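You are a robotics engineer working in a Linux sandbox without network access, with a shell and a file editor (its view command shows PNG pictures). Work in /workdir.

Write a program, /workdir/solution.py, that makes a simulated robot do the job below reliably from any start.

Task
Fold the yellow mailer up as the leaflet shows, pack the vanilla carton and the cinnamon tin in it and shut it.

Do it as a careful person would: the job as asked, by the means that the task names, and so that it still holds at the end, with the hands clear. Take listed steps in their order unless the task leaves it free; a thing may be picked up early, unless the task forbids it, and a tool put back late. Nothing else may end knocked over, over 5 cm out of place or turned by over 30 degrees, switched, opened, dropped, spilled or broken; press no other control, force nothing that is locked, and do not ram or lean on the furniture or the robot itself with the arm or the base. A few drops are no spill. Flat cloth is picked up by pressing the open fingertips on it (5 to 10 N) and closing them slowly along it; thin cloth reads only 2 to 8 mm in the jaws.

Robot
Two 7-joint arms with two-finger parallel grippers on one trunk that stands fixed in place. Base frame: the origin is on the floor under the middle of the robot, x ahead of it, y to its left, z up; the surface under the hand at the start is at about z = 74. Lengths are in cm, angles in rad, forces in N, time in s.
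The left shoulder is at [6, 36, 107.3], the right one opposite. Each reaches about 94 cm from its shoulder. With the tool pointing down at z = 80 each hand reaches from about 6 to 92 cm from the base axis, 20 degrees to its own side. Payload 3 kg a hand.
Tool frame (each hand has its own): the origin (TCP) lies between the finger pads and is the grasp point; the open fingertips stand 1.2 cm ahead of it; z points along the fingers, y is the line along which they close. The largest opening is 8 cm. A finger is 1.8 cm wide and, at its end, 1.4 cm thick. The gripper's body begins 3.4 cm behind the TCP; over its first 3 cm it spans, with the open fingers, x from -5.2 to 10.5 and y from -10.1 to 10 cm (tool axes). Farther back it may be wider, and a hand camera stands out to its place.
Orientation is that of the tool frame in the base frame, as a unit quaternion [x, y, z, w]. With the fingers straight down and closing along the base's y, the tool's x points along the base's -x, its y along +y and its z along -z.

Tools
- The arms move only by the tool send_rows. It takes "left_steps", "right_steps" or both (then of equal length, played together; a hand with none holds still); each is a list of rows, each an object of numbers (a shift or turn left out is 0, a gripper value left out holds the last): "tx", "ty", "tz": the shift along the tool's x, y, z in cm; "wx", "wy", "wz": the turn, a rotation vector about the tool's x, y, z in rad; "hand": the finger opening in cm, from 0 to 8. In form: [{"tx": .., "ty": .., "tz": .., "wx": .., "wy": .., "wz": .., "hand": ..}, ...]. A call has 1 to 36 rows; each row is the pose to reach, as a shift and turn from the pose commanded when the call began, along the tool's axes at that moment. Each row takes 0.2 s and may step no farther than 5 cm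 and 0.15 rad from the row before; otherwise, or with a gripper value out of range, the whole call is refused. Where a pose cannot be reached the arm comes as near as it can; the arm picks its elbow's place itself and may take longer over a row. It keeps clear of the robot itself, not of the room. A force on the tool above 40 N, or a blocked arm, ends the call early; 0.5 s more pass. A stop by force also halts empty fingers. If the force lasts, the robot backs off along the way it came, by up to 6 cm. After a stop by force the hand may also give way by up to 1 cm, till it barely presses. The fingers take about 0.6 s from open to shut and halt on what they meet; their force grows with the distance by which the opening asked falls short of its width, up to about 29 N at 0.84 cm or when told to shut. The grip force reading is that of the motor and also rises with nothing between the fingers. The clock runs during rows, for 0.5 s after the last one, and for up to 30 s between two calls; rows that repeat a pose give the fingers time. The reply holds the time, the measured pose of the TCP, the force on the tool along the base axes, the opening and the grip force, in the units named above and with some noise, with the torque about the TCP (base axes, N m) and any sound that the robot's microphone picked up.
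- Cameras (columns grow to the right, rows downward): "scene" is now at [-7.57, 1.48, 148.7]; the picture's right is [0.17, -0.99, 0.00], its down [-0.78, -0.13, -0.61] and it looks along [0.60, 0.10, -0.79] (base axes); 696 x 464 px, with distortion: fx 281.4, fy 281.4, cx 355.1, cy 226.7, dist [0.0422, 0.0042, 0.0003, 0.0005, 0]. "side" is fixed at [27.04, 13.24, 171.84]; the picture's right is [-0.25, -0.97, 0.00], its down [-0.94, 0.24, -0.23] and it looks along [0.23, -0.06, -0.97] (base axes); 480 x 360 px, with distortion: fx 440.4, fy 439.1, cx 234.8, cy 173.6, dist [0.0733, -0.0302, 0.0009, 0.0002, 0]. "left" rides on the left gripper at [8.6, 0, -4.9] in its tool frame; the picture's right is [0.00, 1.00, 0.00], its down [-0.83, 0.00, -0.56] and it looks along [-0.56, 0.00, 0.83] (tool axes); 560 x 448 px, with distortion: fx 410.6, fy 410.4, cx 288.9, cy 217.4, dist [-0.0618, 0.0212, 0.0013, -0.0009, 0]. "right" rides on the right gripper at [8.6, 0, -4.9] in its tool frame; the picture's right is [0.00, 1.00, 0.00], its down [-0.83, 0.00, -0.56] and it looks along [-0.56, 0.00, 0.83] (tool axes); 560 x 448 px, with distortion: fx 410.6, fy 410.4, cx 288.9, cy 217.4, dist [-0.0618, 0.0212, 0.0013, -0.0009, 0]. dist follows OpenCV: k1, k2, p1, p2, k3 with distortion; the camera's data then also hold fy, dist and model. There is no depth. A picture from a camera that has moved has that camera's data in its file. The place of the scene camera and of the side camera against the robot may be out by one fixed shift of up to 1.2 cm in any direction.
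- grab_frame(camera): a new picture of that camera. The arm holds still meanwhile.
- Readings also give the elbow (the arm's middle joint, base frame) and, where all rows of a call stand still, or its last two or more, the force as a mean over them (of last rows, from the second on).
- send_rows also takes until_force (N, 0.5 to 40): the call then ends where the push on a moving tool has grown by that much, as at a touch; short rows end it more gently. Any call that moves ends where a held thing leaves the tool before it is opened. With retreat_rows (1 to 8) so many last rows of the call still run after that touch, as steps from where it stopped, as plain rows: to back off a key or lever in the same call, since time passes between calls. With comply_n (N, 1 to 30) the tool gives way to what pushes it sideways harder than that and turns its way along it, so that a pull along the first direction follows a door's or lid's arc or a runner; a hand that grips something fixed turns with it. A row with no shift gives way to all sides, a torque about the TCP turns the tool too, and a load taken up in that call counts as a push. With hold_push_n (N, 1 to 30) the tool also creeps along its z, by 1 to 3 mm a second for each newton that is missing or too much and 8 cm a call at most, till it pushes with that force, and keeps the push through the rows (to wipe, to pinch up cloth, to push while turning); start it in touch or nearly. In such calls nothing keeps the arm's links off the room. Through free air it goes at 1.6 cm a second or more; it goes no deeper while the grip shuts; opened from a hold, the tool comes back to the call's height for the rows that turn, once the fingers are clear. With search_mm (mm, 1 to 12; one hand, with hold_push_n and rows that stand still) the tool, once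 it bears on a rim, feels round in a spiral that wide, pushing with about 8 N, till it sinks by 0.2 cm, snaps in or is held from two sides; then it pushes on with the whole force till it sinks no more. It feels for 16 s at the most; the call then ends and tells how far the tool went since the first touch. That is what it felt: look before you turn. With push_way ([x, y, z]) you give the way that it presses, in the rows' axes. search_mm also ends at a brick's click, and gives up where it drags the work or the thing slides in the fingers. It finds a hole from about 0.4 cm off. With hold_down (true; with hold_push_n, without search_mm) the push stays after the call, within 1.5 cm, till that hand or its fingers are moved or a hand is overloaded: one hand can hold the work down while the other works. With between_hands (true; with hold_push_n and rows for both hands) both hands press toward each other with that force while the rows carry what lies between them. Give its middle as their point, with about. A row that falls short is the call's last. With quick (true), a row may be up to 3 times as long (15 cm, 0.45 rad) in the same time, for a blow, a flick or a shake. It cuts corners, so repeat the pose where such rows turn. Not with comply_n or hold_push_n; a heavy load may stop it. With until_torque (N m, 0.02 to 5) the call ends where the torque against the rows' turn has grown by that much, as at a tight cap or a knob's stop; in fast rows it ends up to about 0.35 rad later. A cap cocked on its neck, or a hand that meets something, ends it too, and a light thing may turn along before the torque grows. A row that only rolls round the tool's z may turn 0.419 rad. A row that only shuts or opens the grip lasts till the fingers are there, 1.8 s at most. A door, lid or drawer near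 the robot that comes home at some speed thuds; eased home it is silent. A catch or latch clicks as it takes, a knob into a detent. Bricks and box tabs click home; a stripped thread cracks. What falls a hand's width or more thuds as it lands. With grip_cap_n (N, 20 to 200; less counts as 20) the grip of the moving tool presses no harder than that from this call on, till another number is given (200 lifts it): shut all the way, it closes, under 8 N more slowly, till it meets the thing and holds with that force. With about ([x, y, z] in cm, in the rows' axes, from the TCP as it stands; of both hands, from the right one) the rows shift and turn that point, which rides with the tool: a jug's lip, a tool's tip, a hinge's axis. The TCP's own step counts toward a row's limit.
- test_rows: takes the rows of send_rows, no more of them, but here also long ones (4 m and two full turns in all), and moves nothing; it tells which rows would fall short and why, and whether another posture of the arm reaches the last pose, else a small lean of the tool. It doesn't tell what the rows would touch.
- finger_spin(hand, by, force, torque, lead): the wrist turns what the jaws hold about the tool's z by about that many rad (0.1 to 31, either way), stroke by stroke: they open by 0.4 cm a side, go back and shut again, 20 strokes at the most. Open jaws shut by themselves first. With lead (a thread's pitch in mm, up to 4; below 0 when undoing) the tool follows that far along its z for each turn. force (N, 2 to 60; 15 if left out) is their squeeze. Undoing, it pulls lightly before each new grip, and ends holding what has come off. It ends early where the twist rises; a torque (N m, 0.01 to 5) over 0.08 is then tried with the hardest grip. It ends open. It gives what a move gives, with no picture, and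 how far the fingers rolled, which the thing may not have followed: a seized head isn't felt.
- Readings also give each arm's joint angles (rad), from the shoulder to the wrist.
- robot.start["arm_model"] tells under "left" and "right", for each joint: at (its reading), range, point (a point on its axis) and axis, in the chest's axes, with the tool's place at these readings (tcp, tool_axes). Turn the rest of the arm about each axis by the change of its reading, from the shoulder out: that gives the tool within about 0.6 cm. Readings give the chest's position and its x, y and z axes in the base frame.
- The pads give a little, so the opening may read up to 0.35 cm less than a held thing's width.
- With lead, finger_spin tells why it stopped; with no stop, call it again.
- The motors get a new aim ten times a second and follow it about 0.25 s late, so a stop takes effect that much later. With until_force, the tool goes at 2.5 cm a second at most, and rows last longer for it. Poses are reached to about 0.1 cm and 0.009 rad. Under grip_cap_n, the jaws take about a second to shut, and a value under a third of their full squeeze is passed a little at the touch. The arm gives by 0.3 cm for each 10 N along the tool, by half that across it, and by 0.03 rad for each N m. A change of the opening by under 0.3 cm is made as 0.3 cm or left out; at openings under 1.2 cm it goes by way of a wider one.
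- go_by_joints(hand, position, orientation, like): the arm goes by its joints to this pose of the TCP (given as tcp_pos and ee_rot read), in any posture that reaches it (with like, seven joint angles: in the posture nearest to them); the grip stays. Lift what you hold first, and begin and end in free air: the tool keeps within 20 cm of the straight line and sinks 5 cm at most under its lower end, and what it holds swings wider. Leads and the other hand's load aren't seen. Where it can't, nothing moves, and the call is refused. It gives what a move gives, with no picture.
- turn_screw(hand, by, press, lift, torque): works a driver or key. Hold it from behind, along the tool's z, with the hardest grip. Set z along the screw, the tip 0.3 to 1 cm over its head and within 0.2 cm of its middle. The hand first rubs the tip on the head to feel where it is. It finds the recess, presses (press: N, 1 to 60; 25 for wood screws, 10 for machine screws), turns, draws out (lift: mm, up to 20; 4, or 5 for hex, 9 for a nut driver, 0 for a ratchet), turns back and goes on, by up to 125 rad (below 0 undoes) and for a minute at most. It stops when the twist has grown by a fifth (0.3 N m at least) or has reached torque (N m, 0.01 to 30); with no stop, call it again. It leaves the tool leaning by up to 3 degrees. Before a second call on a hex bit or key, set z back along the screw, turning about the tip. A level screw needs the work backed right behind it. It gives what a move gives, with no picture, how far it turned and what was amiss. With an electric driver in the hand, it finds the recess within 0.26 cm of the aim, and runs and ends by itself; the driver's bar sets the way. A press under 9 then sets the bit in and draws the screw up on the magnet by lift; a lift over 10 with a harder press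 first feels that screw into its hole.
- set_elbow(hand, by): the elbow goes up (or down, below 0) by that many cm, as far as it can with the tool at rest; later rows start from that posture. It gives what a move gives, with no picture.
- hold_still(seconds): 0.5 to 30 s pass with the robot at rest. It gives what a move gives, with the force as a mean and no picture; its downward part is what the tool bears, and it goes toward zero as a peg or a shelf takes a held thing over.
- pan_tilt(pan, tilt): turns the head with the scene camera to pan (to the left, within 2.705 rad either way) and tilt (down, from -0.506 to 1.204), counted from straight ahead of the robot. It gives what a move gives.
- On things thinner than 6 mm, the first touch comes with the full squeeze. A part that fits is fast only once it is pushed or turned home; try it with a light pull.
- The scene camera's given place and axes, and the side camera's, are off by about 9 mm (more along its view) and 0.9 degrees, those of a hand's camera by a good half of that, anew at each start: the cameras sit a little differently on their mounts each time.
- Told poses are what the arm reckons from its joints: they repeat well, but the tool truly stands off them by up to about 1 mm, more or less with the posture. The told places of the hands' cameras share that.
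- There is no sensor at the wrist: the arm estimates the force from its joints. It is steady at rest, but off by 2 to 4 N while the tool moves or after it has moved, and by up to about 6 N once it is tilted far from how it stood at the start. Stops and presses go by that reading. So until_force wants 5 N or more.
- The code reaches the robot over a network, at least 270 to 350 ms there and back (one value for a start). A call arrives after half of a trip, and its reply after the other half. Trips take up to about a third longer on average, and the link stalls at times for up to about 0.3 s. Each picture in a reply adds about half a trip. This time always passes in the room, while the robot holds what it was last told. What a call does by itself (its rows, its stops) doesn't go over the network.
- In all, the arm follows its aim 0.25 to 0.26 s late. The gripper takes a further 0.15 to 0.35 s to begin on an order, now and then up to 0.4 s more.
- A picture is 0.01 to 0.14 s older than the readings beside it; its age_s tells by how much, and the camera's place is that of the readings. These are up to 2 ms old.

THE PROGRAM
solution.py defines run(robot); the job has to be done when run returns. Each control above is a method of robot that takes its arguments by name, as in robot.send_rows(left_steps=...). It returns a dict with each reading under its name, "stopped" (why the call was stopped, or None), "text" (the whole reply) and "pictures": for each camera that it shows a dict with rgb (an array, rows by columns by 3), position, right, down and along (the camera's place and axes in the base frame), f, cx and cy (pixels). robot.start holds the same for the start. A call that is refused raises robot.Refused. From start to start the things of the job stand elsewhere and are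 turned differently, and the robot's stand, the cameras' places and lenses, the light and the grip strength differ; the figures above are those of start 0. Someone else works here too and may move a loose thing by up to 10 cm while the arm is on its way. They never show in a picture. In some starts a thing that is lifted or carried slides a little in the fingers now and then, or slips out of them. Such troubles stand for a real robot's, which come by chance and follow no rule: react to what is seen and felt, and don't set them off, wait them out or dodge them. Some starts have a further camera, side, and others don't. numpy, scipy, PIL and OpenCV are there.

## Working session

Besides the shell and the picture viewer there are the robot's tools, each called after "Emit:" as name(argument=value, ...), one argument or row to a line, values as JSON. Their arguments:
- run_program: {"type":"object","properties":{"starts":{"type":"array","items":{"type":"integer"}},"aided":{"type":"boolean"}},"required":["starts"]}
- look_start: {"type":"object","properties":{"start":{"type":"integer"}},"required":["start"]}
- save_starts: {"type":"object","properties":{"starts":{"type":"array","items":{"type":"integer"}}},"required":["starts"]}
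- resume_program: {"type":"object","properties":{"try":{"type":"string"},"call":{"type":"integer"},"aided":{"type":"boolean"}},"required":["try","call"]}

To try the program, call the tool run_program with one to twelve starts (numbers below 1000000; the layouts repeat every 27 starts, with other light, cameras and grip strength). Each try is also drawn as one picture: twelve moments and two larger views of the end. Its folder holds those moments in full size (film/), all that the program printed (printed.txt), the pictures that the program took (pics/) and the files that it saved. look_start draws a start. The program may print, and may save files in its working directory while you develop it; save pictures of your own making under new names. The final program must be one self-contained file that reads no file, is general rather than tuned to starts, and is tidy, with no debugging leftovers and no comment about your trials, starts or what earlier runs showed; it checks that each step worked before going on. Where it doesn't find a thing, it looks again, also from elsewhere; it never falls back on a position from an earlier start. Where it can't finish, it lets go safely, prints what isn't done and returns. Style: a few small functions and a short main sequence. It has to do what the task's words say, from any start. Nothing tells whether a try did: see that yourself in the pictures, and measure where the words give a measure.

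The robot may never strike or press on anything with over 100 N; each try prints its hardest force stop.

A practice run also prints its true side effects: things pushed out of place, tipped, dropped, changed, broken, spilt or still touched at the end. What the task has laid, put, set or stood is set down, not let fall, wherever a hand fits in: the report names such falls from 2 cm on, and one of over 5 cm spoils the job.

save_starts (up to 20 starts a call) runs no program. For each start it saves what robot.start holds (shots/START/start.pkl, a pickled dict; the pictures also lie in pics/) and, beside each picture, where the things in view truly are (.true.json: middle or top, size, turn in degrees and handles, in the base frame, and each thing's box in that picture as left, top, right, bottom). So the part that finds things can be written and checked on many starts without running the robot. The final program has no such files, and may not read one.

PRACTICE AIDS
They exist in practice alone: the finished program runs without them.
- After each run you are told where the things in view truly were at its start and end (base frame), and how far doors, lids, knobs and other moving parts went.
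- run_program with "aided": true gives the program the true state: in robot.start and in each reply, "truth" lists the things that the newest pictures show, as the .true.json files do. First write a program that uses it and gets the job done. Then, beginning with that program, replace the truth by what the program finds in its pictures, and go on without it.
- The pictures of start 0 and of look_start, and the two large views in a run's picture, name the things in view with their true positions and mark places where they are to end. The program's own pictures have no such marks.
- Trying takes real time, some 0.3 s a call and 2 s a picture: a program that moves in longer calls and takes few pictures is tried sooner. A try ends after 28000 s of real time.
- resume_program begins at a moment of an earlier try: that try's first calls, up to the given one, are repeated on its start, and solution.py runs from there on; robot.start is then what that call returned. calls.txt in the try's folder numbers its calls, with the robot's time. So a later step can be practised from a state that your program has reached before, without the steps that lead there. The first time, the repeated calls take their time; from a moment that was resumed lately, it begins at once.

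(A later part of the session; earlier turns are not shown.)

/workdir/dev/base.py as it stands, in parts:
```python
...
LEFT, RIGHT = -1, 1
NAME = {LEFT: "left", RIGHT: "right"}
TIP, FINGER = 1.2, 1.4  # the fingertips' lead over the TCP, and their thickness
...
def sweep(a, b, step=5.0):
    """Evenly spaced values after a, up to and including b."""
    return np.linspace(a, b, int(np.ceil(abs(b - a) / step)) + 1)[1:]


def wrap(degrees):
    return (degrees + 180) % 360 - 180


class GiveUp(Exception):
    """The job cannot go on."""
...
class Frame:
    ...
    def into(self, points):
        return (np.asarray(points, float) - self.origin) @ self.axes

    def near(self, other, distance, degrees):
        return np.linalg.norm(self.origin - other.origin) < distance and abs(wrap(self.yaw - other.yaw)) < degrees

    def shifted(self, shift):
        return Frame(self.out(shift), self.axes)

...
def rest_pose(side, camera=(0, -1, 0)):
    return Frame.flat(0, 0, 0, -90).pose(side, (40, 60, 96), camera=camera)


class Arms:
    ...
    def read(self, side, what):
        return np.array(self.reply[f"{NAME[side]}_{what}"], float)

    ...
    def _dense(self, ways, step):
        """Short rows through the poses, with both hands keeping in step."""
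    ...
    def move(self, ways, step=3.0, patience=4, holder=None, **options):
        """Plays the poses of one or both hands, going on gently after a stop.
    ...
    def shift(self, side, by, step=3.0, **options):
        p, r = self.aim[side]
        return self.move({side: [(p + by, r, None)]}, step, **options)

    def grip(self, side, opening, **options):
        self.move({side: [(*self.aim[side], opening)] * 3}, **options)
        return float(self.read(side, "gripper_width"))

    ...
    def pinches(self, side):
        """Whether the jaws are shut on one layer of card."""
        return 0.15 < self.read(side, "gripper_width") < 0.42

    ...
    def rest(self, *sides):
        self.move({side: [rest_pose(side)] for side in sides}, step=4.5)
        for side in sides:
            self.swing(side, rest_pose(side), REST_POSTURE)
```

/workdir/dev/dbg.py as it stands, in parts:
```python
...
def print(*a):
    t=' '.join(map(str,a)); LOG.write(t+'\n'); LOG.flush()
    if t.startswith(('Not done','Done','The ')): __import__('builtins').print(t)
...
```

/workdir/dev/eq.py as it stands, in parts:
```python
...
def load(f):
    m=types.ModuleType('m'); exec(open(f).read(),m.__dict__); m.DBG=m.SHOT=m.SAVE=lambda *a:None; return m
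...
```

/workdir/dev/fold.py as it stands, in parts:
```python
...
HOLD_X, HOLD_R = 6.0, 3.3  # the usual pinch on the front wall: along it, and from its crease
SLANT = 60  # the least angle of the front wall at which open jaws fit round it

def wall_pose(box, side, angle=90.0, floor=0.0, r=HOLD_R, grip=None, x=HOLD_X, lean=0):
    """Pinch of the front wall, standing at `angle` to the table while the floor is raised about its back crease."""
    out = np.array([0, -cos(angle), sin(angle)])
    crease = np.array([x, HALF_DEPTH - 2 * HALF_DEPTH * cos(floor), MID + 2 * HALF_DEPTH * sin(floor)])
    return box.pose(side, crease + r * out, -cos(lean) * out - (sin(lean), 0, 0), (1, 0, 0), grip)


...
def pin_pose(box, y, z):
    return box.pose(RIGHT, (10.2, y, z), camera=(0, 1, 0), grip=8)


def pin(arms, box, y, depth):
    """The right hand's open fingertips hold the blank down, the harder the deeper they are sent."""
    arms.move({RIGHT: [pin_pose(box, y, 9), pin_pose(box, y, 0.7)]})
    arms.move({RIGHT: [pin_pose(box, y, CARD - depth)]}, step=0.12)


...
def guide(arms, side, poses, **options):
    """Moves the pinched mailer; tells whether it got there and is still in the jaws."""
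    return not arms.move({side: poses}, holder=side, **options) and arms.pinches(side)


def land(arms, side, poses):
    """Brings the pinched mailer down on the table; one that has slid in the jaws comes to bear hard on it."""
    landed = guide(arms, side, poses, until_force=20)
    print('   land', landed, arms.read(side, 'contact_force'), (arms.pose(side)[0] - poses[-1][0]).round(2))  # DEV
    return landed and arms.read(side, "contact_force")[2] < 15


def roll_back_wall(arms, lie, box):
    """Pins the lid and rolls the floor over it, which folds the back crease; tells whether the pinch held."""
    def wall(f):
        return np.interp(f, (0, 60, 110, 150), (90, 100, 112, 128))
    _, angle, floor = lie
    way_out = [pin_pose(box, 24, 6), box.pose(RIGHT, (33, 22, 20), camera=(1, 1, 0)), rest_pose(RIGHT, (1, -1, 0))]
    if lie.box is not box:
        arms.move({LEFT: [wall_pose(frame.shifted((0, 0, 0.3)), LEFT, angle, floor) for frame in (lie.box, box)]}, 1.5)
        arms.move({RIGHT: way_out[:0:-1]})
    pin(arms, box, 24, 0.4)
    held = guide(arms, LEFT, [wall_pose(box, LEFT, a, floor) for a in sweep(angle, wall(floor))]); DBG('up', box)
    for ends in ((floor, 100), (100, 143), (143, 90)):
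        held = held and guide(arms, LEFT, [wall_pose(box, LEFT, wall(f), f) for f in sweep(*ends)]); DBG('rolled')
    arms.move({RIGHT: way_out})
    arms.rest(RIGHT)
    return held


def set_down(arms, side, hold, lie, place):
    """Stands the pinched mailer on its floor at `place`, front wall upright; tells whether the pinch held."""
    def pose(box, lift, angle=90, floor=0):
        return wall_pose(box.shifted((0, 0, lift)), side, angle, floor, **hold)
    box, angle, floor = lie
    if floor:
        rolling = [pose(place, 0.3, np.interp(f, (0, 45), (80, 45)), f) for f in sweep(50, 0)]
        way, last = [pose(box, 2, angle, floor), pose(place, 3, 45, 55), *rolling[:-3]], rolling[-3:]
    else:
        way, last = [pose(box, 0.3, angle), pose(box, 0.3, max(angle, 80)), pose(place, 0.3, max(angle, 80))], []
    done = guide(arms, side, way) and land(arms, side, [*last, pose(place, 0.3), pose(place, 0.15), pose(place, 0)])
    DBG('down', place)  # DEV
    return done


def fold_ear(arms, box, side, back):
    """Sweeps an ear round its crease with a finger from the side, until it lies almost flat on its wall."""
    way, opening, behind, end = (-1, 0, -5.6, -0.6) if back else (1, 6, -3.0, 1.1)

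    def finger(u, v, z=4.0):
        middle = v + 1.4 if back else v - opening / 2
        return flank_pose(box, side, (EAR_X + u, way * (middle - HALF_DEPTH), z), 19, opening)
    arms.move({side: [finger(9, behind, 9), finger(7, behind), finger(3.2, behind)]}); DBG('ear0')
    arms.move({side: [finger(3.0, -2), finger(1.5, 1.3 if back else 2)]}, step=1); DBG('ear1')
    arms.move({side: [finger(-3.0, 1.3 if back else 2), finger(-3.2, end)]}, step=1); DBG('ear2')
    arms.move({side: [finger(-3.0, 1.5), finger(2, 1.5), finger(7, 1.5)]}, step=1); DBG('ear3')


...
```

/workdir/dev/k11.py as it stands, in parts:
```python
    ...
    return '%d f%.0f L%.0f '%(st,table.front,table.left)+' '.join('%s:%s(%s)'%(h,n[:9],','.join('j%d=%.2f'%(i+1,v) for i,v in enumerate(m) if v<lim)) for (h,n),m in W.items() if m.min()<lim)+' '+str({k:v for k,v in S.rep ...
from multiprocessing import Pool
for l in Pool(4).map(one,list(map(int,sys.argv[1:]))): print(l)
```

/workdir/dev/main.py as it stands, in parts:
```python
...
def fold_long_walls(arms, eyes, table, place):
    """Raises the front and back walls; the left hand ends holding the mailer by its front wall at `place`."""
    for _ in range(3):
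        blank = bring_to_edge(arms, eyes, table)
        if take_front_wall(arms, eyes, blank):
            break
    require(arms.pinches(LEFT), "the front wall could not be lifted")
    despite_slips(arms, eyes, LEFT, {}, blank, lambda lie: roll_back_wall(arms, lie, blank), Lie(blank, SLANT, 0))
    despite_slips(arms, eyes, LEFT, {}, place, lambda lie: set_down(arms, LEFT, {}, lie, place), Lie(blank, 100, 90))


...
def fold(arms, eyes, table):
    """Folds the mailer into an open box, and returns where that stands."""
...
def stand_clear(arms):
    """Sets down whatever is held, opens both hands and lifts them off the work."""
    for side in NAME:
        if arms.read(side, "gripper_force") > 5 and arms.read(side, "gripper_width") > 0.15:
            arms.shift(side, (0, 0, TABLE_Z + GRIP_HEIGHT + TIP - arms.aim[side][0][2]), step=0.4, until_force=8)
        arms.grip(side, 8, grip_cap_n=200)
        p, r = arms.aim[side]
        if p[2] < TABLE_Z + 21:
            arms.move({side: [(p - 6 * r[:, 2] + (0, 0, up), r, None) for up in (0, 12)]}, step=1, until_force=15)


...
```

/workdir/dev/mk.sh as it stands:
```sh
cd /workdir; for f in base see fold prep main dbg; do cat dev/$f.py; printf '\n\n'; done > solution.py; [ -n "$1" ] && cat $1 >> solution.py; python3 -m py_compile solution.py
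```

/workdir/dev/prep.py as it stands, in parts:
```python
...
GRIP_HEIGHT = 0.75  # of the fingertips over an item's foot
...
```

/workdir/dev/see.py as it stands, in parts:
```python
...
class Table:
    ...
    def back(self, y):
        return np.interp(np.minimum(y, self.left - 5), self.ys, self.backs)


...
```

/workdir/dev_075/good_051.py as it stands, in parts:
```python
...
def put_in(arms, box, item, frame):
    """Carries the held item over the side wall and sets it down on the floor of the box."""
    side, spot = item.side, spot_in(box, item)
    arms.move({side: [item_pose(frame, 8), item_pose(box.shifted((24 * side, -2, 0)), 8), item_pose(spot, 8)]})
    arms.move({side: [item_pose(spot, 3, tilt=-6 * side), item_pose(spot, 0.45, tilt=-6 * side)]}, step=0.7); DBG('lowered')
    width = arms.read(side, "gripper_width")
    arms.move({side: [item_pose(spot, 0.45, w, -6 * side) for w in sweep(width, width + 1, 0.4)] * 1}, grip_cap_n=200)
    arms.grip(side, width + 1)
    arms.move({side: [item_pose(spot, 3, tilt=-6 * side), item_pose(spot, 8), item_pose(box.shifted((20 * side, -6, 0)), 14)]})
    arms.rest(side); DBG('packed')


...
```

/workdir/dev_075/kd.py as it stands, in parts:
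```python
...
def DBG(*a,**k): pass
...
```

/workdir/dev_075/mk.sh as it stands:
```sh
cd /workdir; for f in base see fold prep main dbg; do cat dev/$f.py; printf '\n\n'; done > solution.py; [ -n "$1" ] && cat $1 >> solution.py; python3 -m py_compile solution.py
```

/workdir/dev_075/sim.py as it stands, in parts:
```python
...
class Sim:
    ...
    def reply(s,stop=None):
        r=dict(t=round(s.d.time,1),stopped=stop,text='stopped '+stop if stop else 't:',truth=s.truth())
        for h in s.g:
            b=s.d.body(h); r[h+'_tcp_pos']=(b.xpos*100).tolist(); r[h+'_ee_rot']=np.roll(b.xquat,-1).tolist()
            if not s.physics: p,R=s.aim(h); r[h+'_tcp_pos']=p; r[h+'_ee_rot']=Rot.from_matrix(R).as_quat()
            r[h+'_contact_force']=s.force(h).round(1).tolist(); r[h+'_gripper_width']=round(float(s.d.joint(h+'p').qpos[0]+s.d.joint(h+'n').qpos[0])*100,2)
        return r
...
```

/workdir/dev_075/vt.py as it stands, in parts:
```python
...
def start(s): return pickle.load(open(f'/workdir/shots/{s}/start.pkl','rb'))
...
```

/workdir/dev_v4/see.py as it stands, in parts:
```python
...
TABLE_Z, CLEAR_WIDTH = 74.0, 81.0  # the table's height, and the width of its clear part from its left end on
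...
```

```bash
cd /workdir; sed -i 's/^from multiprocessing import Pool/if os.environ.get("Q"):\n    print(one(int(sys.argv[1]))); print(np.array(kin.MODEL["left"]["range"]).T.round(2)); L=[t for t in TR if t[0]==os.environ["Q"]]\n    for a,b in zip(L,L[1:]):\n        if a[1]!=b[1]: print(a[1],a[3].round(2))\n    sys.exit()\nfrom multiprocessing import Pool/' dev/k11.py; Q=l python3 dev/k11.py 0 | head -24; grep -n "table\|front" runs/096_start16227/log.txt | head -3; python3 -c "
import pickle; t=pickle.load(open('runs/096_start16227/table.pkl','rb')); print(t['front'],t['left'],t['backs'][[200,280,360]])"; grep " ! " runs/096_start16227/log.txt | head -3
```

```text
0 f28 L52 r:fold_ear(j2=0.09) l:fold_ears(j4=0.13) l:fold_ear(j4=0.11) r:trap_back(j2=0.14) {'leaflet': -0.1}
[[-2.86 -1.73 -2.86  0.1  -2.86 -0.58 -3.65]
 [ 2.86  1.73  2.86  3.04  2.86  3.12  2.08]]
one [-1.43  0.69  1.48  2.15 -0.81  1.08  0.48]
take_front_wall [-0.45  0.66  1.2   2.8  -2.01  0.97  0.94]
roll_back_wall [-0.85  0.92  1.44  2.32 -0.81  1.16 -0.41]
set_down [-0.91  0.68  1.1   2.62 -1.33  0.62 -0.12]
carry [-0.47  0.86  1.08  2.35 -1.26  0.77 -0.  ]
tip_outer_wall [-0.46  0.85  1.07  2.35 -1.25  0.76 -0.01]
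hand_over [-1.43  0.69  1.48  2.15 -0.81  1.08  0.48]
fold_ears [-1.78  1.08  1.31  2.91 -0.02  0.43  1.24]
fold_ear [-1.2   1.44  1.04  2.46 -0.01  0.28  1.14]
fold_ears [-1.43  0.69  1.48  2.15 -0.81  1.08  0.48]
hand_over [-0.55  0.91  1.02  2.42 -1.58  0.62  0.16]
carry [-0.94  0.72  0.97  2.64 -1.69  0.43  0.06]
trap_back_wall [-0.96  0.78  0.99  2.61 -1.38  0.5  -0.22]
fold_right_side [-0.95  0.74  0.98  2.63 -1.48  0.46 -0.13]
carry [-0.55  0.92  1.02  2.4  -1.42  0.61  0.02]
hand_over [-1.43  0.69  1.48  2.15 -0.81  1.08  0.48]
fold_ears [-1.78  1.08  1.31  2.91 -0.02  0.43  1.24]
fold_ear [-1.33  1.4   0.95  2.72 -0.04  0.14  1.05]
fold_ears [-1.43  0.69  1.48  2.15 -0.81  1.08  0.48]
raise_outer_wall [-1.63  1.12  1.35  2.71 -0.    0.49  1.33]
13:   slide {-1: (-1, 'rear', (1, 0, 0)), 1: (1, 'front', (0, -1, 0))} 22
55:Not done: fold the mailer, pack the vanilla carton, pack the cinnamon tin, shut the mailer (the front wall could not be handed over).
28.75 52.5 [80.   72.   73.25]
  ! 294.8  ['left hand out of reach, approached as far as the arm can: row 8 (row 8: joint 3, 6 at its end (1 is at the shoulder); short by 1.3 cm and 0.0 rad)']
  ! 295.9  ['left hand out of reach, approached as far as the arm can: row 1 (row 1: joint 3, 5, 6 at its end (1 is at the shoulder); short by 2.8 cm and 0.035 rad']
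  ! 296.9  ['left hand out of reach, approached as far as the arm can: row 1 (row 1: joint 3, 5, 6 at its end (1 is at the shoulder); short by 2.6 cm and 0.14 rad)']
```

```bash
cd /workdir; cp dev/fold.py dev/fold_v5a.txt; python3 - <<'E'
s=open('dev/fold.py').read()
old=s[s.index('def roll_back_wall'):s.index('def fold_ear(')]
new='''def roll_back_wall(arms, lie, box):
    """Pins the lid and rolls the floor over it, which folds the back crease; tells whether the pinch held.

    That straightens the front crease, so it is bent again on the way back."""
    def wall(f):
        return np.interp(f, (0, 60, 110, 150), (90, 100, 112, 128))
    _, angle, floor = lie
    way_out = [pin_pose(box, 24, 6), box.pose(RIGHT, (33, 22, 20), camera=(1, 1, 0)), rest_pose(RIGHT, (1, -1, 0))]
    if lie.box is not box:
        arms.move({LEFT: [wall_pose(frame.shifted((0, 0, 0.3)), LEFT, angle, floor) for frame in (lie.box, box)]}, 1.5)
        arms.move({RIGHT: way_out[:0:-1]})
    pin(arms, box, 24, 0.4)
    legs = ([(a, floor) for a in sweep(angle, wall(floor))] + [(wall(f), f) for f in sweep(floor, 100)],
            [(wall(f), f) for f in sweep(100, 143)],
            [(np.interp(f, (ROLLED[1], 143), (BEND, wall(143))), f) for f in sweep(143, ROLLED[1])] +
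            [(a, ROLLED[1]) for a in sweep(BEND, ROLLED[0])])
    held = all(guide(arms, LEFT, [wall_pose(box, LEFT, *slopes) for slopes in leg]) for leg in legs); DBG('rolled')
    arms.move({RIGHT: way_out})
    arms.rest(RIGHT)
    return held


def set_down(arms, side, hold, lie, place):
    """Stands the pinched mailer on its floor at `place`, front wall upright; tells whether the pinch held."""
    def pose(box, lift, angle=90, floor=0):
        return wall_pose(box.shifted((0, 0, lift)), side, angle, floor, **hold)
    box, angle, floor = lie
    if floor:
        way = [pose(box, 1.5, angle, floor), pose(place, 1.5, 60, 25)] + [pose(place, 0.3, 80 - f, f) for f in (20, 15)]
        last = [pose(place, 0.3, 80 - f, f) for f in (10, 5, 0)]
    else:
        way, last = [pose(box, 0.3, angle), pose(box, 0.3, max(angle, 80)), pose(place, 0.3, max(angle, 80))], []
    done = guide(arms, side, way) and land(arms, side, [*last, pose(place, 0.3), pose(place, 0.15), pose(place, 0)])
    DBG('down', place)  # DEV
    return done


'''
s=s.replace(old,new).replace("SLANT = 60  #","ROLLED, BEND = (100, 57), 140\nSLANT = 60  #")
open('dev/fold.py','w').write(s)
m=open('dev/main.py').read().replace("Lie(blank, 100, 90)","Lie(blank, *ROLLED)"); open('dev/main.py','w').write(m)
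E
LIM=0.3 python3 dev/k11.py 0 1 2 11 6 8 3 19 7 12 5 | cut -c1-330; Q=l python3 dev/k11.py 0 | sed -n 4,9p
```

```text
0 f28 L52 l:take_fron(j4=0.19) l:roll_back(j4=0.25) l:set_down(j4=0.23) r:fold_ears(j2=0.27,j4=0.25) r:fold_ear(j2=0.09,j4=0.24) r:hand_over(j4=0.15) l:hand_over(j4=0.24) l:fold_ears(j4=0.13) l:fold_ear(j2=0.16,j4=0.11) r:trap_back(j2=0.14) r:raise_out(j2=0.19) l:raise_out(j2=0.26) {'leaflet': -0.1}
1 f34 L27 r:fold_ears(j4=0.27) r:fold_ear(j2=0.23,j4=0.22) r:hand_over(j4=0.26) l:fold_ears(j4=0.24) l:fold_ear(j2=0.18,j4=0.21) r:trap_back(j2=0.22) l:raise_out(j2=0.26) r:let_go(j4=0.26) {}
2 f34 L32 r:fold_ears(j4=0.26) r:fold_ear(j2=0.23,j4=0.21) r:hand_over(j4=0.25) l:fold_ears(j4=0.23) l:fold_ear(j2=0.18,j4=0.20) r:trap_back(j2=0.22) l:raise_out(j2=0.26) r:let_go(j4=0.26) {}
11 f34 L37 r:fold_ears(j4=0.26) r:fold_ear(j2=0.23,j4=0.21) r:hand_over(j4=0.24) l:fold_ears(j4=0.22) l:fold_ear(j2=0.17,j4=0.19) r:trap_back(j2=0.22) l:raise_out(j2=0.26) r:let_go(j4=0.24) {'grater': 0.4}
6 f34 L42 r:fold_ears(j4=0.22) r:fold_ear(j2=0.20,j4=0.18) r:hand_over(j4=0.13) l:hand_over(j4=0.22) l:fold_ears(j4=0.11) l:fold_ear(j2=0.16,j4=0.09) r:trap_back(j2=0.21) r:raise_out(j2=0.28) l:raise_out(j2=0.26) r:let_go(j4=0.17) {}
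8 f38 L27 r:fold_ears(j4=0.27) r:fold_ear(j2=0.23,j4=0.22) r:hand_over(j4=0.26) l:fold_ears(j4=0.24) l:fold_ear(j2=0.18,j4=0.21) r:trap_back(j2=0.22) l:raise_out(j2=0.26) r:let_go(j4=0.26) {}
3 f38 L32 r:fold_ears(j4=0.27) r:fold_ear(j2=0.23,j4=0.22) r:hand_over(j4=0.26) l:fold_ears(j4=0.24) l:fold_ear(j2=0.18,j4=0.21) r:trap_back(j2=0.22) l:raise_out(j2=0.26) r:let_go(j4=0.26) {}
19 f38 L37 r:fold_ears(j4=0.28) r:fold_ear(j2=0.22,j4=0.23) r:hand_over(j4=0.26) l:fold_ears(j4=0.24) l:fold_ear(j2=0.18,j4=0.21) r:trap_back(j2=0.22) l:raise_out(j2=0.26) r:let_go(j4=0.26) {}
7 f38 L42 r:fold_ear(j2=0.21) r:hand_over(j4=0.26) l:fold_ears(j4=0.24) l:fold_ear(j2=0.18,j4=0.21) r:trap_back(j2=0.19) r:raise_out(j2=0.28) l:raise_out(j2=0.26) r:let_go(j4=0.30) {'leaflet': 0.1}
12 f44 L37 r:pin(j2=0.28) r:fold_ear(j2=0.22) l:fold_ear(j2=0.19) r:trap_back(j2=0.19) r:raise_out(j2=0.29) l:raise_out(j2=0.25) {}
5 f44 L47 r:pin(j2=0.28) r:fold_ears(j2=0.29) r:fold_ear(j2=0.16) l:fold_ear(j2=0.19) r:trap_back(j2=0.13) r:raise_out(j2=0.23) l:raise_out(j2=0.25) {}
one [-1.43  0.69  1.48  2.15 -0.81  1.08  0.48]
take_front_wall [-0.45  0.66  1.2   2.8  -2.01  0.97  0.94]
roll_back_wall [-0.94  0.83  1.51  2.56 -0.93  0.97 -0.24]
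set_down [-0.92  0.7   1.11  2.62 -1.34  0.63 -0.12]
carry [-0.48  0.87  1.09  2.35 -1.27  0.79  0.  ]
tip_outer_wall [-0.47  0.86  1.08  2.35 -1.26  0.78 -0.  ]
```

```bash
cd /workdir; python3 - <<'E'
m=open('dev/main.py').read()
old=m[m.index('        if arms.read(side, "gripper_force") > 5'):m.index('        p, r = arms.aim[side]\n        if p[2] < TABLE_Z + 21')]
new='''        width = arms.read(side, "gripper_width")
        if arms.read(side, "gripper_force") > 5 and width > 0.15:
            arms.shift(side, (0, 0, TABLE_Z + GRIP_HEIGHT + TIP - arms.aim[side][0][2]), step=0.1, until_force=8)
        arms.grip(side, min(width + 1.5, 8), grip_cap_n=200)
'''
open('dev/main.py','w').write(m.replace(old,new))
E
cat > dev/x13.py <<'E'
# stand-in slips in the air carry; layout 0 runs plain with joint logs
import sys
SKIP-= {'around'}
TODO={}; COUNT={}; PLAIN=[False]
_find=find_lie
def find_lie(arms,eyes,near):
    lie=_find(arms,eyes,near)
    d={t['name']:t for t in pickle.load(open('lie%d.pkl'%NPIC[0],'rb'))['truth']}
    w=d.get('yellow mailer front wall')
    print('   lie',near.into(lie.box.origin)[:2].round(1),'a %.0f f %.0f'%lie[1:],'true f',d['yellow mailer']['tilt'],'fw',w and w['now'],'yawerr %.1f'%wrap(lie.box.yaw-d['yellow mailer']['yaw']))
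    return lie
_guide=guide
def guide(arms,side,poses,**o):
    f=sys._getframe(1)
    if f.f_code.co_name=='<genexpr>': f=f.f_back
    key=f.f_code.co_name+NAME[side][0]; n=COUNT[key]=COUNT.get(key,-1)+1
    plan=TODO.get(key)
    if key=='roll_back_walll' and n==2:
        k=len(sweep(143,ROLLED[1])); ok=_guide(arms,side,poses[:k]); DBG('bent'); return ok and _guide(arms,side,poses[k:])
    if PLAIN[0] or not plan or plan[0]!=n:
        ok=_guide(arms,side,poses,**o)
        if PLAIN[0]: print('   J',key,n,arms.reply['left_joint angles'])
        return ok
    rows=arms._dense({side:poses},3.0)[side]
    k=max(1,min(len(rows)-1,int(plan[1]*len(rows)))); print('STAND-IN',key,plan,k,len(rows))
    if not _guide(arms,side,rows[:k],**o): return False
    DBG('before'); p,r=arms.aim[side]
    arms.grip(side,0.7); arms.shift(side,-3.2*r[:,2],step=1.5); arms.grip(side,0)
    return arms.pinches(side) and _guide(arms,side,rows[k:],**o)
_fold=fold
def fold(arms,eyes,table):
    PLAIN[0]=table.front<30
    return _fold(arms,eyes,table)
_run=run
def run(robot):
    g=np.random.default_rng(int(abs(robot.start['left_tcp_pos'][0]*1e4+robot.start['right_tcp_pos'][1]*1e2)))
    TODO.update(set_downl=(0,g.random()**1.5))
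    _run(robot)
def fold_left_side(*a): raise GiveUp('fold only')
E
sh dev/mk.sh dev/x13.py
```

```text
(no output)
```

Emit:
run_program(
  starts=[16227,16201,16230,16233,16235,16240],
  aided=true,
)

```text
start 16227: the program ran to its end; ended at 487 s after 236 calls; force stops 0; side effects: none; picture: runs/097_start16227/film.png
truly, at the start (base frame, cm): yellow mailer middle [48.8, 6.6, 74.1], turned -48.0 degrees; vanilla carton middle [51.8, 36.4, 74.8], turned 83.0 degrees; yellow mailer inside top [49.1, 6.9, 74.3], turned -48.0 degrees; cinnamon tin middle [51.8, -21.0, 74.8], turned 1.0 degrees; yellow mailer left lid wing middle [54.5, 25.1, 74.1], turned to 0.0 degrees (shut 90.0, open 0.0); yellow mailer tuck flap middle [66.9, 23.0, 74.1], turned to -0.0 degrees (shut 90.0, open 0.0); yellow mailer lid middle [61.1, 17.7, 74.1], turned to -0.0 degrees (shut 90.0, open 0.0); leaflet middle [84.6, 21.4, 87.3], turned -97.0 degrees; yellow mailer left back ear middle [47.6, 20.2, 74.1], turned to 0.0 degrees (shut 90.0, open 0.0); grater housing middle [57.5, -34.0, 79.0], turned -90.0 degrees; yellow mailer back wall middle [55.0, 12.2, 74.1], turned to -0.0 degrees (shut 90.0, open 0.0); yellow mailer right lid wing middle [67.7, 10.4, 74.1], turned to 0.0 degrees (shut 90.0, open 0.0); shredding drum middle [47.5, -34.5, 79.5], turned -90.0 degrees; yellow mailer right inner wall middle [61.0, -7.0, 74.1], turned to 0.0 degrees (shut 90.0, open 0.0); yellow mailer right wall top middle [58.9, -4.6, 74.1], turned to 0.0 degrees (shut 90.0, open 0.0); yellow mailer left outer wall middle [40.9, 15.4, 74.1], turned to -0.0 degrees (shut 90.0, open 0.0)
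truly, at the end (base frame, cm): yellow mailer middle [47.3, -1.9, 74.1], turned -90.0 degrees; vanilla carton middle [61.7, 29.5, 74.8], turned 177.0 degrees; yellow mailer inside top [47.7, -1.9, 74.3], turned -90.0 degrees; cinnamon tin middle [61.5, -19.1, 74.8], turned 22.0 degrees; yellow mailer tuck flap middle [53.5, -1.9, 93.1], turned to 0.2 degrees (shut 90.0, open 0.0); yellow mailer left lid wing middle [53.1, 7.9, 85.3], turned to 0.9 degrees (shut 90.0, open 0.0); yellow mailer lid middle [53.1, -1.9, 85.3], turned to -0.4 degrees (shut 90.0, open 0.0); yellow mailer left front ear middle [41.9, 8.9, 77.0], turned to 0.0 degrees (shut 90.0, open 0.0); grater housing middle [57.5, -34.0, 79.0], turned -90.0 degrees; yellow mailer front wall middle [41.9, -1.9, 77.1], turned to 90.0 degrees (shut 90.0, open 0.0); yellow mailer left back ear middle [50.4, 6.8, 77.1], turned to 83.1 degrees (shut 90.0, open 0.0); yellow mailer left outer wall middle [47.3, 9.9, 74.2], turned to 0.8 degrees (shut 90.0, open 0.0); yellow mailer left wall top middle [47.3, 13.1, 74.2], turned to -0.0 degrees (shut 90.0, open 0.0); shredding drum middle [47.5, -34.5, 79.5], turned -90.0 degrees; yellow mailer back wall middle [52.8, -1.9, 77.1], turned to 87.7 degrees (shut 90.0, open 0.0); yellow mailer right wall top middle [47.3, -10.5, 80.0], turned to 91.6 degrees (shut 90.0, open 0.0)
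truly, parts that move: yellow mailer left lid wing turns from 90 (shut) to 0 (open) degrees: 0 at the start, 0 to 0.9 on the way, 0.9 at the end; yellow mailer tuck flap turns from 90 (shut) to 0 (open) degrees: -0 at the start, -0 to 0.3 on the way, 0.2 at the end; yellow mailer lid turns from 90 (shut) to 0 (open) degrees: -0 at the start, -0.9 to 2.4 on the way, -0.4 at the end; yellow mailer left back ear turns from 90 (shut) to 0 (open) degrees: 0 at the start, -0.6 to 156.1 on the way, 83.1 at the end; yellow mailer back wall turns from 90 (shut) to 0 (open) degrees: -0 at the start, -0 to 138.1 on the way, 87.7 at the end; yellow mailer right lid wing turns from 90 (shut) to 0 (open) degrees: 0 at the start, 0 to 1.7 on the way, 1.4 at the end; yellow mailer right inner wall turns from 90 (shut) to 0 (open) degrees: 0 at the start, 0 to 109.7 on the way, 87.7 at the end; yellow mailer right wall top turns from 90 (shut) to 0 (open) degrees: 0 at the start, 0 to 99.5 on the way, 91.6 at the end
Not done: fold the mailer, pack the vanilla carton, pack the cinnamon tin, shut the mailer (fold only).

start 16201: the program ran to its end; ended at 484 s after 227 calls; force stops 0; side effects: none; picture: runs/097_start16201/film.png
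truly, at the start (base frame, cm): yellow mailer middle [51.3, -7.3, 74.1], turned -63.0 degrees; vanilla carton middle [53.3, 16.3, 74.8], turned -77.0 degrees; yellow mailer inside top [51.7, -7.1, 74.3], turned -63.0 degrees; cinnamon tin middle [65.3, -36.1, 74.8], turned -43.0 degrees; yellow mailer left back ear middle [53.8, 6.1, 74.1], turned to 0.0 degrees (shut 90.0, open 0.0); yellow mailer left lid wing middle [61.7, 9.0, 74.1], turned to 0.0 degrees (shut 90.0, open 0.0); yellow mailer left wall top middle [44.5, 6.2, 74.1], turned to 0.0 degrees (shut 90.0, open 0.0); yellow mailer left outer wall middle [46.0, 3.2, 74.1], turned to -0.0 degrees (shut 90.0, open 0.0); yellow mailer left inner wall middle [43.1, 9.0, 74.1], turned to 0.0 degrees (shut 90.0, open 0.0); yellow mailer right front ear middle [48.9, -20.7, 74.1], turned to -0.0 degrees (shut 90.0, open 0.0); yellow mailer back wall middle [58.8, -3.5, 74.1], turned to -0.0 degrees (shut 90.0, open 0.0); yellow mailer lid middle [66.1, 0.1, 74.1], turned to -0.0 degrees (shut 90.0, open 0.0); yellow mailer right inner wall middle [59.6, -23.7, 74.1], turned to 0.0 degrees (shut 90.0, open 0.0); yellow mailer right wall top middle [58.1, -20.8, 74.1], turned to 0.0 degrees (shut 90.0, open 0.0); yellow mailer right outer wall middle [56.7, -17.8, 74.1], turned to -0.0 degrees (shut 90.0, open 0.0); yellow mailer left front ear middle [39.1, -1.3, 74.1], turned to -0.0 degrees (shut 90.0, open 0.0)
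truly, at the end (base frame, cm): yellow mailer middle [50.0, -1.9, 74.1], turned -90.0 degrees; vanilla carton middle [67.0, 21.7, 74.8], turned 0.0 degrees; yellow mailer inside top [50.4, -1.9, 74.3], turned -90.0 degrees; cinnamon tin middle [66.8, -25.3, 74.8], turned -1.0 degrees; yellow mailer tuck flap middle [56.2, -1.9, 93.1], turned to 0.2 degrees (shut 90.0, open 0.0); yellow mailer left lid wing middle [55.9, 7.9, 85.3], turned to 1.1 degrees (shut 90.0, open 0.0); yellow mailer lid middle [55.9, -1.9, 85.3], turned to -0.2 degrees (shut 90.0, open 0.0); yellow mailer left front ear middle [44.6, 9.0, 77.0], turned to -0.5 degrees (shut 90.0, open 0.0); yellow mailer front wall middle [44.6, -1.9, 77.1], turned to 90.2 degrees (shut 90.0, open 0.0); yellow mailer left back ear middle [53.2, 6.9, 77.1], turned to 81.2 degrees (shut 90.0, open 0.0); yellow mailer left outer wall middle [50.0, 9.9, 74.2], turned to 0.8 degrees (shut 90.0, open 0.0); yellow mailer left wall top middle [50.0, 13.2, 74.2], turned to 0.0 degrees (shut 90.0, open 0.0); yellow mailer back wall middle [55.5, -1.9, 77.1], turned to 87.6 degrees (shut 90.0, open 0.0); yellow mailer right wall top middle [50.0, -10.4, 80.0], turned to 92.0 degrees (shut 90.0, open 0.0); yellow mailer left inner wall middle [50.0, 16.4, 74.3], turned to 0.0 degrees (shut 90.0, open 0.0); yellow mailer right lid wing middle [55.8, -11.8, 85.3], turned to 1.4 degrees (shut 90.0, open 0.0)
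truly, parts that move: yellow mailer left back ear turns from 90 (shut) to 0 (open) degrees: 0 at the start, -0.6 to 156.6 on the way, 81.2 at the end; yellow mailer left lid wing turns from 90 (shut) to 0 (open) degrees: 0 at the start, 0 to 1.1 on the way, 1.1 at the end; yellow mailer left wall top turns from 90 (shut) to 0 (open) degrees: 0 at the start, 0 to 0 on the way, 0 at the end; yellow mailer left outer wall turns from 90 (shut) to 0 (open) degrees: -0 at the start, -2.3 to 2.3 on the way, 0.8 at the end; yellow mailer left inner wall turns from 90 (shut) to 0 (open) degrees: 0 at the start, 0 to 0 on the way, 0 at the end; yellow mailer right front ear turns from 90 (shut) to 0 (open) degrees: -0 at the start, -0 to 165.6 on the way, 89.5 at the end; yellow mailer back wall turns from 90 (shut) to 0 (open) degrees: -0 at the start, -0 to 137.8 on the way, 87.6 at the end; yellow mailer lid turns from 90 (shut) to 0 (open) degrees: -0 at the start, -0.4 to 2.2 on the way, -0.2 at the end
Not done: fold the mailer, pack the vanilla carton, pack the cinnamon tin, shut the mailer (fold only).

start 16230: the program ran to its end; ended at 450 s after 217 calls; force stops 0; side effects: none; picture: runs/097_start16230/film.png
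truly, at the start (base frame, cm): yellow mailer middle [57.2, -0.7, 74.1], turned -170.0 degrees; vanilla carton middle [61.2, 23.0, 74.8], turned -158.0 degrees; yellow mailer inside top [57.2, -1.1, 74.3], turned -170.0 degrees; cinnamon tin middle [56.0, -35.6, 74.8], turned -91.0 degrees; yellow mailer tuck flap middle [61.4, -24.7, 74.1], turned to -0.0 degrees (shut 90.0, open 0.0); yellow mailer right lid wing middle [50.4, -18.8, 74.1], turned to 0.0 degrees (shut 90.0, open 0.0); yellow mailer lid middle [60.1, -17.0, 74.1], turned to -0.0 degrees (shut 90.0, open 0.0); yellow mailer front wall middle [55.7, 7.5, 74.1], turned to 0.0 degrees (shut 90.0, open 0.0); yellow mailer left front ear middle [66.4, 9.3, 74.1], turned to -0.0 degrees (shut 90.0, open 0.0); hinge pin middle [60.7, 41.5, 74.8], turned -90.0 degrees; yellow mailer right back ear middle [47.9, -10.7, 74.1], turned to 0.0 degrees (shut 90.0, open 0.0); yellow mailer right front ear middle [45.0, 5.4, 74.1], turned to -0.0 degrees (shut 90.0, open 0.0); yellow mailer back wall middle [58.6, -9.0, 74.1], turned to -0.0 degrees (shut 90.0, open 0.0); heat dial middle [70.5, 38.5, 74.8], turned -90.0 degrees; yellow mailer left lid wing middle [69.8, -15.3, 74.1], turned to 0.0 degrees (shut 90.0, open 0.0); shredding drum middle [57.5, -54.5, 79.5], turned -90.0 degrees
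truly, at the end (base frame, cm): yellow mailer middle [50.0, -1.9, 74.1], turned -90.0 degrees; vanilla carton middle [72.3, 25.0, 74.8], turned -180.0 degrees; yellow mailer inside top [50.4, -1.9, 74.3], turned -90.0 degrees; cinnamon tin middle [72.0, -25.0, 74.8], turned -180.0 degrees; yellow mailer tuck flap middle [56.0, -1.9, 93.1], turned to 1.0 degrees (shut 90.0, open 0.0); yellow mailer left lid wing middle [55.8, 7.9, 85.3], turned to 0.9 degrees (shut 90.0, open 0.0); yellow mailer lid middle [55.8, -1.9, 85.3], turned to 0.4 degrees (shut 90.0, open 0.0); yellow mailer left front ear middle [44.5, 8.9, 77.0], turned to -0.6 degrees (shut 90.0, open 0.0); yellow mailer front wall middle [44.6, -1.9, 77.1], turned to 90.0 degrees (shut 90.0, open 0.0); yellow mailer left back ear middle [53.1, 6.9, 77.1], turned to 81.8 degrees (shut 90.0, open 0.0); yellow mailer left outer wall middle [50.0, 9.9, 74.2], turned to 0.8 degrees (shut 90.0, open 0.0); yellow mailer left wall top middle [50.0, 13.1, 74.2], turned to 0.0 degrees (shut 90.0, open 0.0); yellow mailer back wall middle [55.5, -1.9, 77.1], turned to 87.6 degrees (shut 90.0, open 0.0); shredding drum middle [57.5, -54.5, 79.5], turned -90.0 degrees; yellow mailer right wall top middle [50.0, -10.5, 80.0], turned to 91.3 degrees (shut 90.0, open 0.0); yellow mailer left inner wall middle [50.0, 16.4, 74.3], turned to 0.0 degrees (shut 90.0, open 0.0)
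truly, parts that move: yellow mailer tuck flap turns from 90 (shut) to 0 (open) degrees: -0 at the start, -0 to 1.1 on the way, 1 at the end; yellow mailer right lid wing turns from 90 (shut) to 0 (open) degrees: 0 at the start, 0 to 2.1 on the way, 1.4 at the end; yellow mailer lid turns from 90 (shut) to 0 (open) degrees: -0 at the start, -0 to 1 on the way, 0.4 at the end; yellow mailer front wall turns from 90 (shut) to 0 (open) degrees: 0 at the start, -11.7 to 91.3 on the way, 90 at the end; yellow mailer left front ear turns from 90 (shut) to 0 (open) degrees: -0 at the start, -0.6 to -0 on the way, -0.6 at the end; yellow mailer right back ear turns from 90 (shut) to 0 (open) degrees: 0 at the start, 0 to 159 on the way, 89.4 at the end; yellow mailer right front ear turns from 90 (shut) to 0 (open) degrees: -0 at the start, -0 to 164.3 on the way, 89.5 at the end; yellow mailer back wall turns from 90 (shut) to 0 (open) degrees: -0 at the start, -0 to 137.7 on the way, 87.6 at the end
Not done: fold the mailer, pack the vanilla carton, pack the cinnamon tin, shut the mailer (fold only).

start 16233: the program ran to its end; ended at 557 s after 261 calls; force stops 0; side effects: none; picture: runs/097_start16233/film.png
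truly, at the start (base frame, cm): yellow mailer middle [56.0, -10.7, 74.1], turned 97.0 degrees; vanilla carton middle [51.0, 18.1, 74.8], turned -111.0 degrees; yellow mailer inside top [55.6, -10.8, 74.3], turned 97.0 degrees; cinnamon tin middle [40.4, -31.4, 74.8], turned 118.0 degrees; shredding drum middle [52.5, -44.5, 79.5], turned -90.0 degrees; grater housing middle [62.5, -44.0, 79.0], turned -90.0 degrees; yellow mailer left inner wall middle [58.2, -28.9, 74.1], turned to 0.0 degrees (shut 90.0, open 0.0); yellow mailer left wall top middle [57.8, -25.7, 74.1], turned to 0.0 degrees (shut 90.0, open 0.0); yellow dish middle [42.0, -44.0, 76.1], turned -90.0 degrees; yellow mailer left outer wall middle [57.4, -22.4, 74.1], turned to -0.0 degrees (shut 90.0, open 0.0); yellow mailer left back ear middle [49.2, -22.5, 74.1], turned to 0.0 degrees (shut 90.0, open 0.0); yellow mailer right inner wall middle [53.7, 7.5, 74.1], turned to 0.0 degrees (shut 90.0, open 0.0); grater column middle [43.5, -56.0, 77.7], turned -90.0 degrees; yellow mailer left front ear middle [65.5, -20.5, 74.1], turned to -0.0 degrees (shut 90.0, open 0.0); yellow mailer right wall top middle [54.1, 4.3, 74.1], turned to 0.0 degrees (shut 90.0, open 0.0); yellow mailer left lid wing middle [40.7, -22.5, 74.1], turned to 0.0 degrees (shut 90.0, open 0.0)
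truly, at the end (base frame, cm): yellow mailer middle [46.1, -1.7, 74.1], turned -89.0 degrees; vanilla carton middle [66.7, 25.0, 74.8], turned -1.0 degrees; yellow mailer inside top [46.5, -1.7, 74.3], turned -89.0 degrees; cinnamon tin middle [66.6, -25.0, 74.8], turned -178.0 degrees; yellow mailer tuck flap middle [52.3, -1.6, 93.1], turned to 0.3 degrees (shut 90.0, open 0.0); yellow mailer left lid wing middle [51.8, 8.2, 85.3], turned to 0.9 degrees (shut 90.0, open 0.0); yellow mailer lid middle [52.0, -1.6, 85.3], turned to -0.3 degrees (shut 90.0, open 0.0); yellow mailer left front ear middle [40.5, 9.1, 77.0], turned to -1.4 degrees (shut 90.0, open 0.0); grater housing middle [62.5, -44.0, 79.0], turned -90.0 degrees; yellow mailer front wall middle [40.7, -1.7, 77.1], turned to 90.1 degrees (shut 90.0, open 0.0); yellow mailer left back ear middle [49.2, 7.2, 77.1], turned to 79.6 degrees (shut 90.0, open 0.0); shredding drum middle [52.5, -44.5, 79.5], turned -90.0 degrees; yellow mailer left outer wall middle [46.0, 10.1, 74.2], turned to 0.7 degrees (shut 90.0, open 0.0); yellow mailer left wall top middle [45.9, 13.4, 74.2], turned to 0.0 degrees (shut 90.0, open 0.0); yellow mailer back wall middle [51.6, -1.6, 77.1], turned to 87.6 degrees (shut 90.0, open 0.0); yellow mailer right wall top middle [46.2, -10.2, 80.1], turned to 86.5 degrees (shut 90.0, open 0.0)
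truly, parts that move: yellow mailer left inner wall turns from 90 (shut) to 0 (open) degrees: 0 at the start, 0 to 0 on the way, -0 at the end; yellow mailer left wall top turns from 90 (shut) to 0 (open) degrees: 0 at the start, 0 to 0.1 on the way, 0 at the end; yellow mailer left outer wall turns from 90 (shut) to 0 (open) degrees: -0 at the start, -2.7 to 0.7 on the way, 0.7 at the end; yellow mailer left back ear turns from 90 (shut) to 0 (open) degrees: 0 at the start, -0.7 to 158.9 on the way, 79.6 at the end; yellow mailer right inner wall turns from 90 (shut) to 0 (open) degrees: 0 at the start, 0 to 111.3 on the way, 92.8 at the end; yellow mailer left front ear turns from 90 (shut) to 0 (open) degrees: -0 at the start, -1.5 to 0.1 on the way, -1.4 at the end; yellow mailer right wall top turns from 90 (shut) to 0 (open) degrees: 0 at the start, -0.2 to 97.9 on the way, 86.5 at the end; yellow mailer left lid wing turns from 90 (shut) to 0 (open) degrees: 0 at the start, 0 to 0.9 on the way, 0.9 at the end
Not done: fold the mailer, pack the vanilla carton, pack the cinnamon tin, shut the mailer (fold only).

start 16235: the program ran to its end; ended at 584 s after 262 calls; force stops 0; side effects: none; picture: runs/097_start16235/film.png
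truly, at the start (base frame, cm): yellow mailer middle [53.9, -17.3, 74.1], turned -69.0 degrees; vanilla carton middle [64.0, 15.4, 74.8], turned -6.0 degrees; yellow mailer inside top [54.2, -17.2, 74.3], turned -69.0 degrees; cinnamon tin middle [45.6, -46.7, 74.8], turned -76.0 degrees; shredding drum middle [57.5, -59.5, 79.5], turned -90.0 degrees; yellow mailer left lid wing middle [65.8, -2.1, 74.1], turned to 0.0 degrees (shut 90.0, open 0.0); yellow mailer left back ear middle [57.6, -4.2, 74.1], turned to 0.0 degrees (shut 90.0, open 0.0); yellow dish middle [47.0, -59.0, 76.1], turned -90.0 degrees; yellow mailer right inner wall middle [60.5, -34.4, 74.1], turned to 0.0 degrees (shut 90.0, open 0.0); grater housing middle [67.5, -59.0, 79.0], turned -90.0 degrees; yellow mailer lid middle [69.3, -11.3, 74.1], turned to -0.0 degrees (shut 90.0, open 0.0); yellow mailer left wall top middle [48.4, -3.2, 74.1], turned to 0.0 degrees (shut 90.0, open 0.0); yellow mailer left outer wall middle [49.6, -6.3, 74.1], turned to -0.0 degrees (shut 90.0, open 0.0); yellow mailer right front ear middle [50.1, -30.4, 74.1], turned to -0.0 degrees (shut 90.0, open 0.0); yellow mailer left inner wall middle [47.2, -0.2, 74.1], turned to 0.0 degrees (shut 90.0, open 0.0); yellow mailer right wall top middle [59.3, -31.4, 74.1], turned to 0.0 degrees (shut 90.0, open 0.0)
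truly, at the end (base frame, cm): yellow mailer middle [50.1, -1.9, 74.1], turned -90.0 degrees; vanilla carton middle [72.2, 21.8, 74.8], turned 0.0 degrees; yellow mailer inside top [50.5, -1.9, 74.3], turned -90.0 degrees; cinnamon tin middle [69.8, -25.2, 74.8], turned -179.0 degrees; yellow mailer tuck flap middle [56.2, -1.9, 93.1], turned to 0.5 degrees (shut 90.0, open 0.0); yellow mailer left lid wing middle [55.9, 8.0, 85.3], turned to 0.8 degrees (shut 90.0, open 0.0); yellow mailer lid middle [55.9, -1.9, 85.3], turned to 0.2 degrees (shut 90.0, open 0.0); yellow mailer left front ear middle [44.6, 8.9, 77.0], turned to -1.4 degrees (shut 90.0, open 0.0); yellow mailer front wall middle [44.7, -1.9, 77.1], turned to 89.9 degrees (shut 90.0, open 0.0); yellow mailer left back ear middle [53.2, 7.0, 77.1], turned to 81.3 degrees (shut 90.0, open 0.0); yellow mailer left outer wall middle [50.0, 9.9, 74.2], turned to 0.7 degrees (shut 90.0, open 0.0); yellow mailer left wall top middle [50.0, 13.2, 74.2], turned to 1.1 degrees (shut 90.0, open 0.0); yellow mailer back wall middle [55.6, -1.9, 77.1], turned to 87.6 degrees (shut 90.0, open 0.0); yellow mailer right wall top middle [50.1, -10.4, 80.0], turned to 92.2 degrees (shut 90.0, open 0.0); yellow mailer left inner wall middle [50.0, 16.4, 74.4], turned to 1.2 degrees (shut 90.0, open 0.0); yellow mailer right lid wing middle [55.9, -11.7, 85.3], turned to 1.3 degrees (shut 90.0, open 0.0)
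truly, parts that move: yellow mailer left lid wing turns from 90 (shut) to 0 (open) degrees: 0 at the start, 0 to 0.8 on the way, 0.8 at the end; yellow mailer left back ear turns from 90 (shut) to 0 (open) degrees: 0 at the start, -0.3 to 157.7 on the way, 81.3 at the end; yellow mailer right inner wall turns from 90 (shut) to 0 (open) degrees: 0 at the start, 0 to 109.8 on the way, 87.1 at the end; yellow mailer lid turns from 90 (shut) to 0 (open) degrees: -0 at the start, -0.9 to 1 on the way, 0.2 at the end; yellow mailer left wall top turns from 90 (shut) to 0 (open) degrees: 0 at the start, -0.5 to 7.4 on the way, 1.1 at the end; yellow mailer left outer wall turns from 90 (shut) to 0 (open) degrees: -0 at the start, -2.7 to 2.7 on the way, 0.7 at the end; yellow mailer right front ear turns from 90 (shut) to 0 (open) degrees: -0 at the start, -0 to 162.2 on the way, 89.5 at the end; yellow mailer left inner wall turns from 90 (shut) to 0 (open) degrees: 0 at the start, -0.3 to 1.7 on the way, 1.2 at the end
Not done: fold the mailer, pack the vanilla carton, pack the cinnamon tin, shut the mailer (fold only).

start 16240: the program ran to its end; ended at 575 s after 274 calls; force stops 0; side effects: none; picture: runs/097_start16240/film.png
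truly, at the start (base frame, cm): yellow mailer middle [60.3, 8.0, 74.1], turned 134.0 degrees; vanilla carton middle [76.7, 20.5, 74.8], turned -155.0 degrees; yellow mailer inside top [60.0, 7.7, 74.3], turned 134.0 degrees; cinnamon tin middle [68.3, -32.4, 74.8], turned -90.0 degrees; yellow mailer right front ear middle [58.6, 21.5, 74.1], turned to -0.0 degrees (shut 90.0, open 0.0); yellow mailer right inner wall middle [47.5, 21.1, 74.1], turned to 0.0 degrees (shut 90.0, open 0.0); yellow mailer right wall top middle [49.8, 18.8, 74.1], turned to 0.0 degrees (shut 90.0, open 0.0); yellow mailer right outer wall middle [52.1, 16.5, 74.1], turned to -0.0 degrees (shut 90.0, open 0.0); yellow mailer left lid wing middle [55.3, -10.6, 74.1], turned to 0.0 degrees (shut 90.0, open 0.0); hinge pin middle [65.7, 46.5, 74.8], turned -90.0 degrees; yellow mailer left back ear middle [62.0, -5.5, 74.1], turned to 0.0 degrees (shut 90.0, open 0.0); yellow mailer front wall middle [66.3, 13.8, 74.1], turned to 0.0 degrees (shut 90.0, open 0.0); yellow mailer right back ear middle [46.8, 10.1, 74.1], turned to 0.0 degrees (shut 90.0, open 0.0); yellow mailer left inner wall middle [73.1, -5.1, 74.1], turned to 0.0 degrees (shut 90.0, open 0.0); yellow mailer left wall top middle [70.9, -2.8, 74.1], turned to 0.0 degrees (shut 90.0, open 0.0); yellow mailer lid middle [48.5, -3.5, 74.1], turned to -0.0 degrees (shut 90.0, open 0.0)
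truly, at the end (base frame, cm): yellow mailer middle [54.8, -1.4, 74.1], turned -90.0 degrees; vanilla carton middle [77.0, 25.1, 74.8], turned -180.0 degrees; yellow mailer inside top [55.2, -1.4, 74.3], turned -90.0 degrees; cinnamon tin middle [76.7, -24.9, 74.8], turned -177.0 degrees; yellow mailer tuck flap middle [60.9, -1.3, 93.1], turned to 0.1 degrees (shut 90.0, open 0.0); yellow mailer left lid wing middle [60.5, 8.5, 85.3], turned to 0.4 degrees (shut 90.0, open 0.0); yellow mailer lid middle [60.6, -1.3, 85.3], turned to 0.6 degrees (shut 90.0, open 0.0); yellow mailer left front ear middle [49.3, 9.5, 77.0], turned to -1.3 degrees (shut 90.0, open 0.0); yellow mailer front wall middle [49.4, -1.4, 77.1], turned to 89.9 degrees (shut 90.0, open 0.0); yellow mailer left back ear middle [57.9, 7.4, 77.1], turned to 83.8 degrees (shut 90.0, open 0.0); shredding drum middle [62.5, -49.5, 79.5], turned -90.0 degrees; yellow mailer left outer wall middle [54.7, 10.4, 74.2], turned to 0.8 degrees (shut 90.0, open 0.0); yellow mailer back wall middle [60.3, -1.3, 77.1], turned to 87.6 degrees (shut 90.0, open 0.0); yellow mailer left wall top middle [54.7, 13.7, 74.2], turned to 0.9 degrees (shut 90.0, open 0.0); yellow mailer right wall top middle [54.9, -9.9, 80.0], turned to 92.5 degrees (shut 90.0, open 0.0); yellow mailer right lid wing middle [60.6, -11.2, 85.3], turned to 1.3 degrees (shut 90.0, open 0.0)
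truly, parts that move: yellow mailer right front ear turns from 90 (shut) to 0 (open) degrees: -0 at the start, -0 to 164 on the way, 89.5 at the end; yellow mailer right inner wall turns from 90 (shut) to 0 (open) degrees: 0 at the start, 0 to 110.5 on the way, 86.8 at the end; yellow mailer right wall top turns from 90 (shut) to 0 (open) degrees: 0 at the start, -0.1 to 97.9 on the way, 92.5 at the end; yellow mailer right outer wall turns from 90 (shut) to 0 (open) degrees: -0 at the start, -2.3 to 90.4 on the way, 89.5 at the end; yellow mailer left lid wing turns from 90 (shut) to 0 (open) degrees: 0 at the start, 0 to 0.8 on the way, 0.4 at the end; yellow mailer left back ear turns from 90 (shut) to 0 (open) degrees: 0 at the start, -0.1 to 161.5 on the way, 83.8 at the end; yellow mailer front wall turns from 90 (shut) to 0 (open) degrees: 0 at the start, -11.7 to 91.5 on the way, 89.9 at the end; yellow mailer right back ear turns from 90 (shut) to 0 (open) degrees: 0 at the start, 0 to 150.2 on the way, 89.8 at the end
Not done: fold the mailer, pack the vanilla carton, pack the cinnamon tin, shut the mailer (fold only).
```

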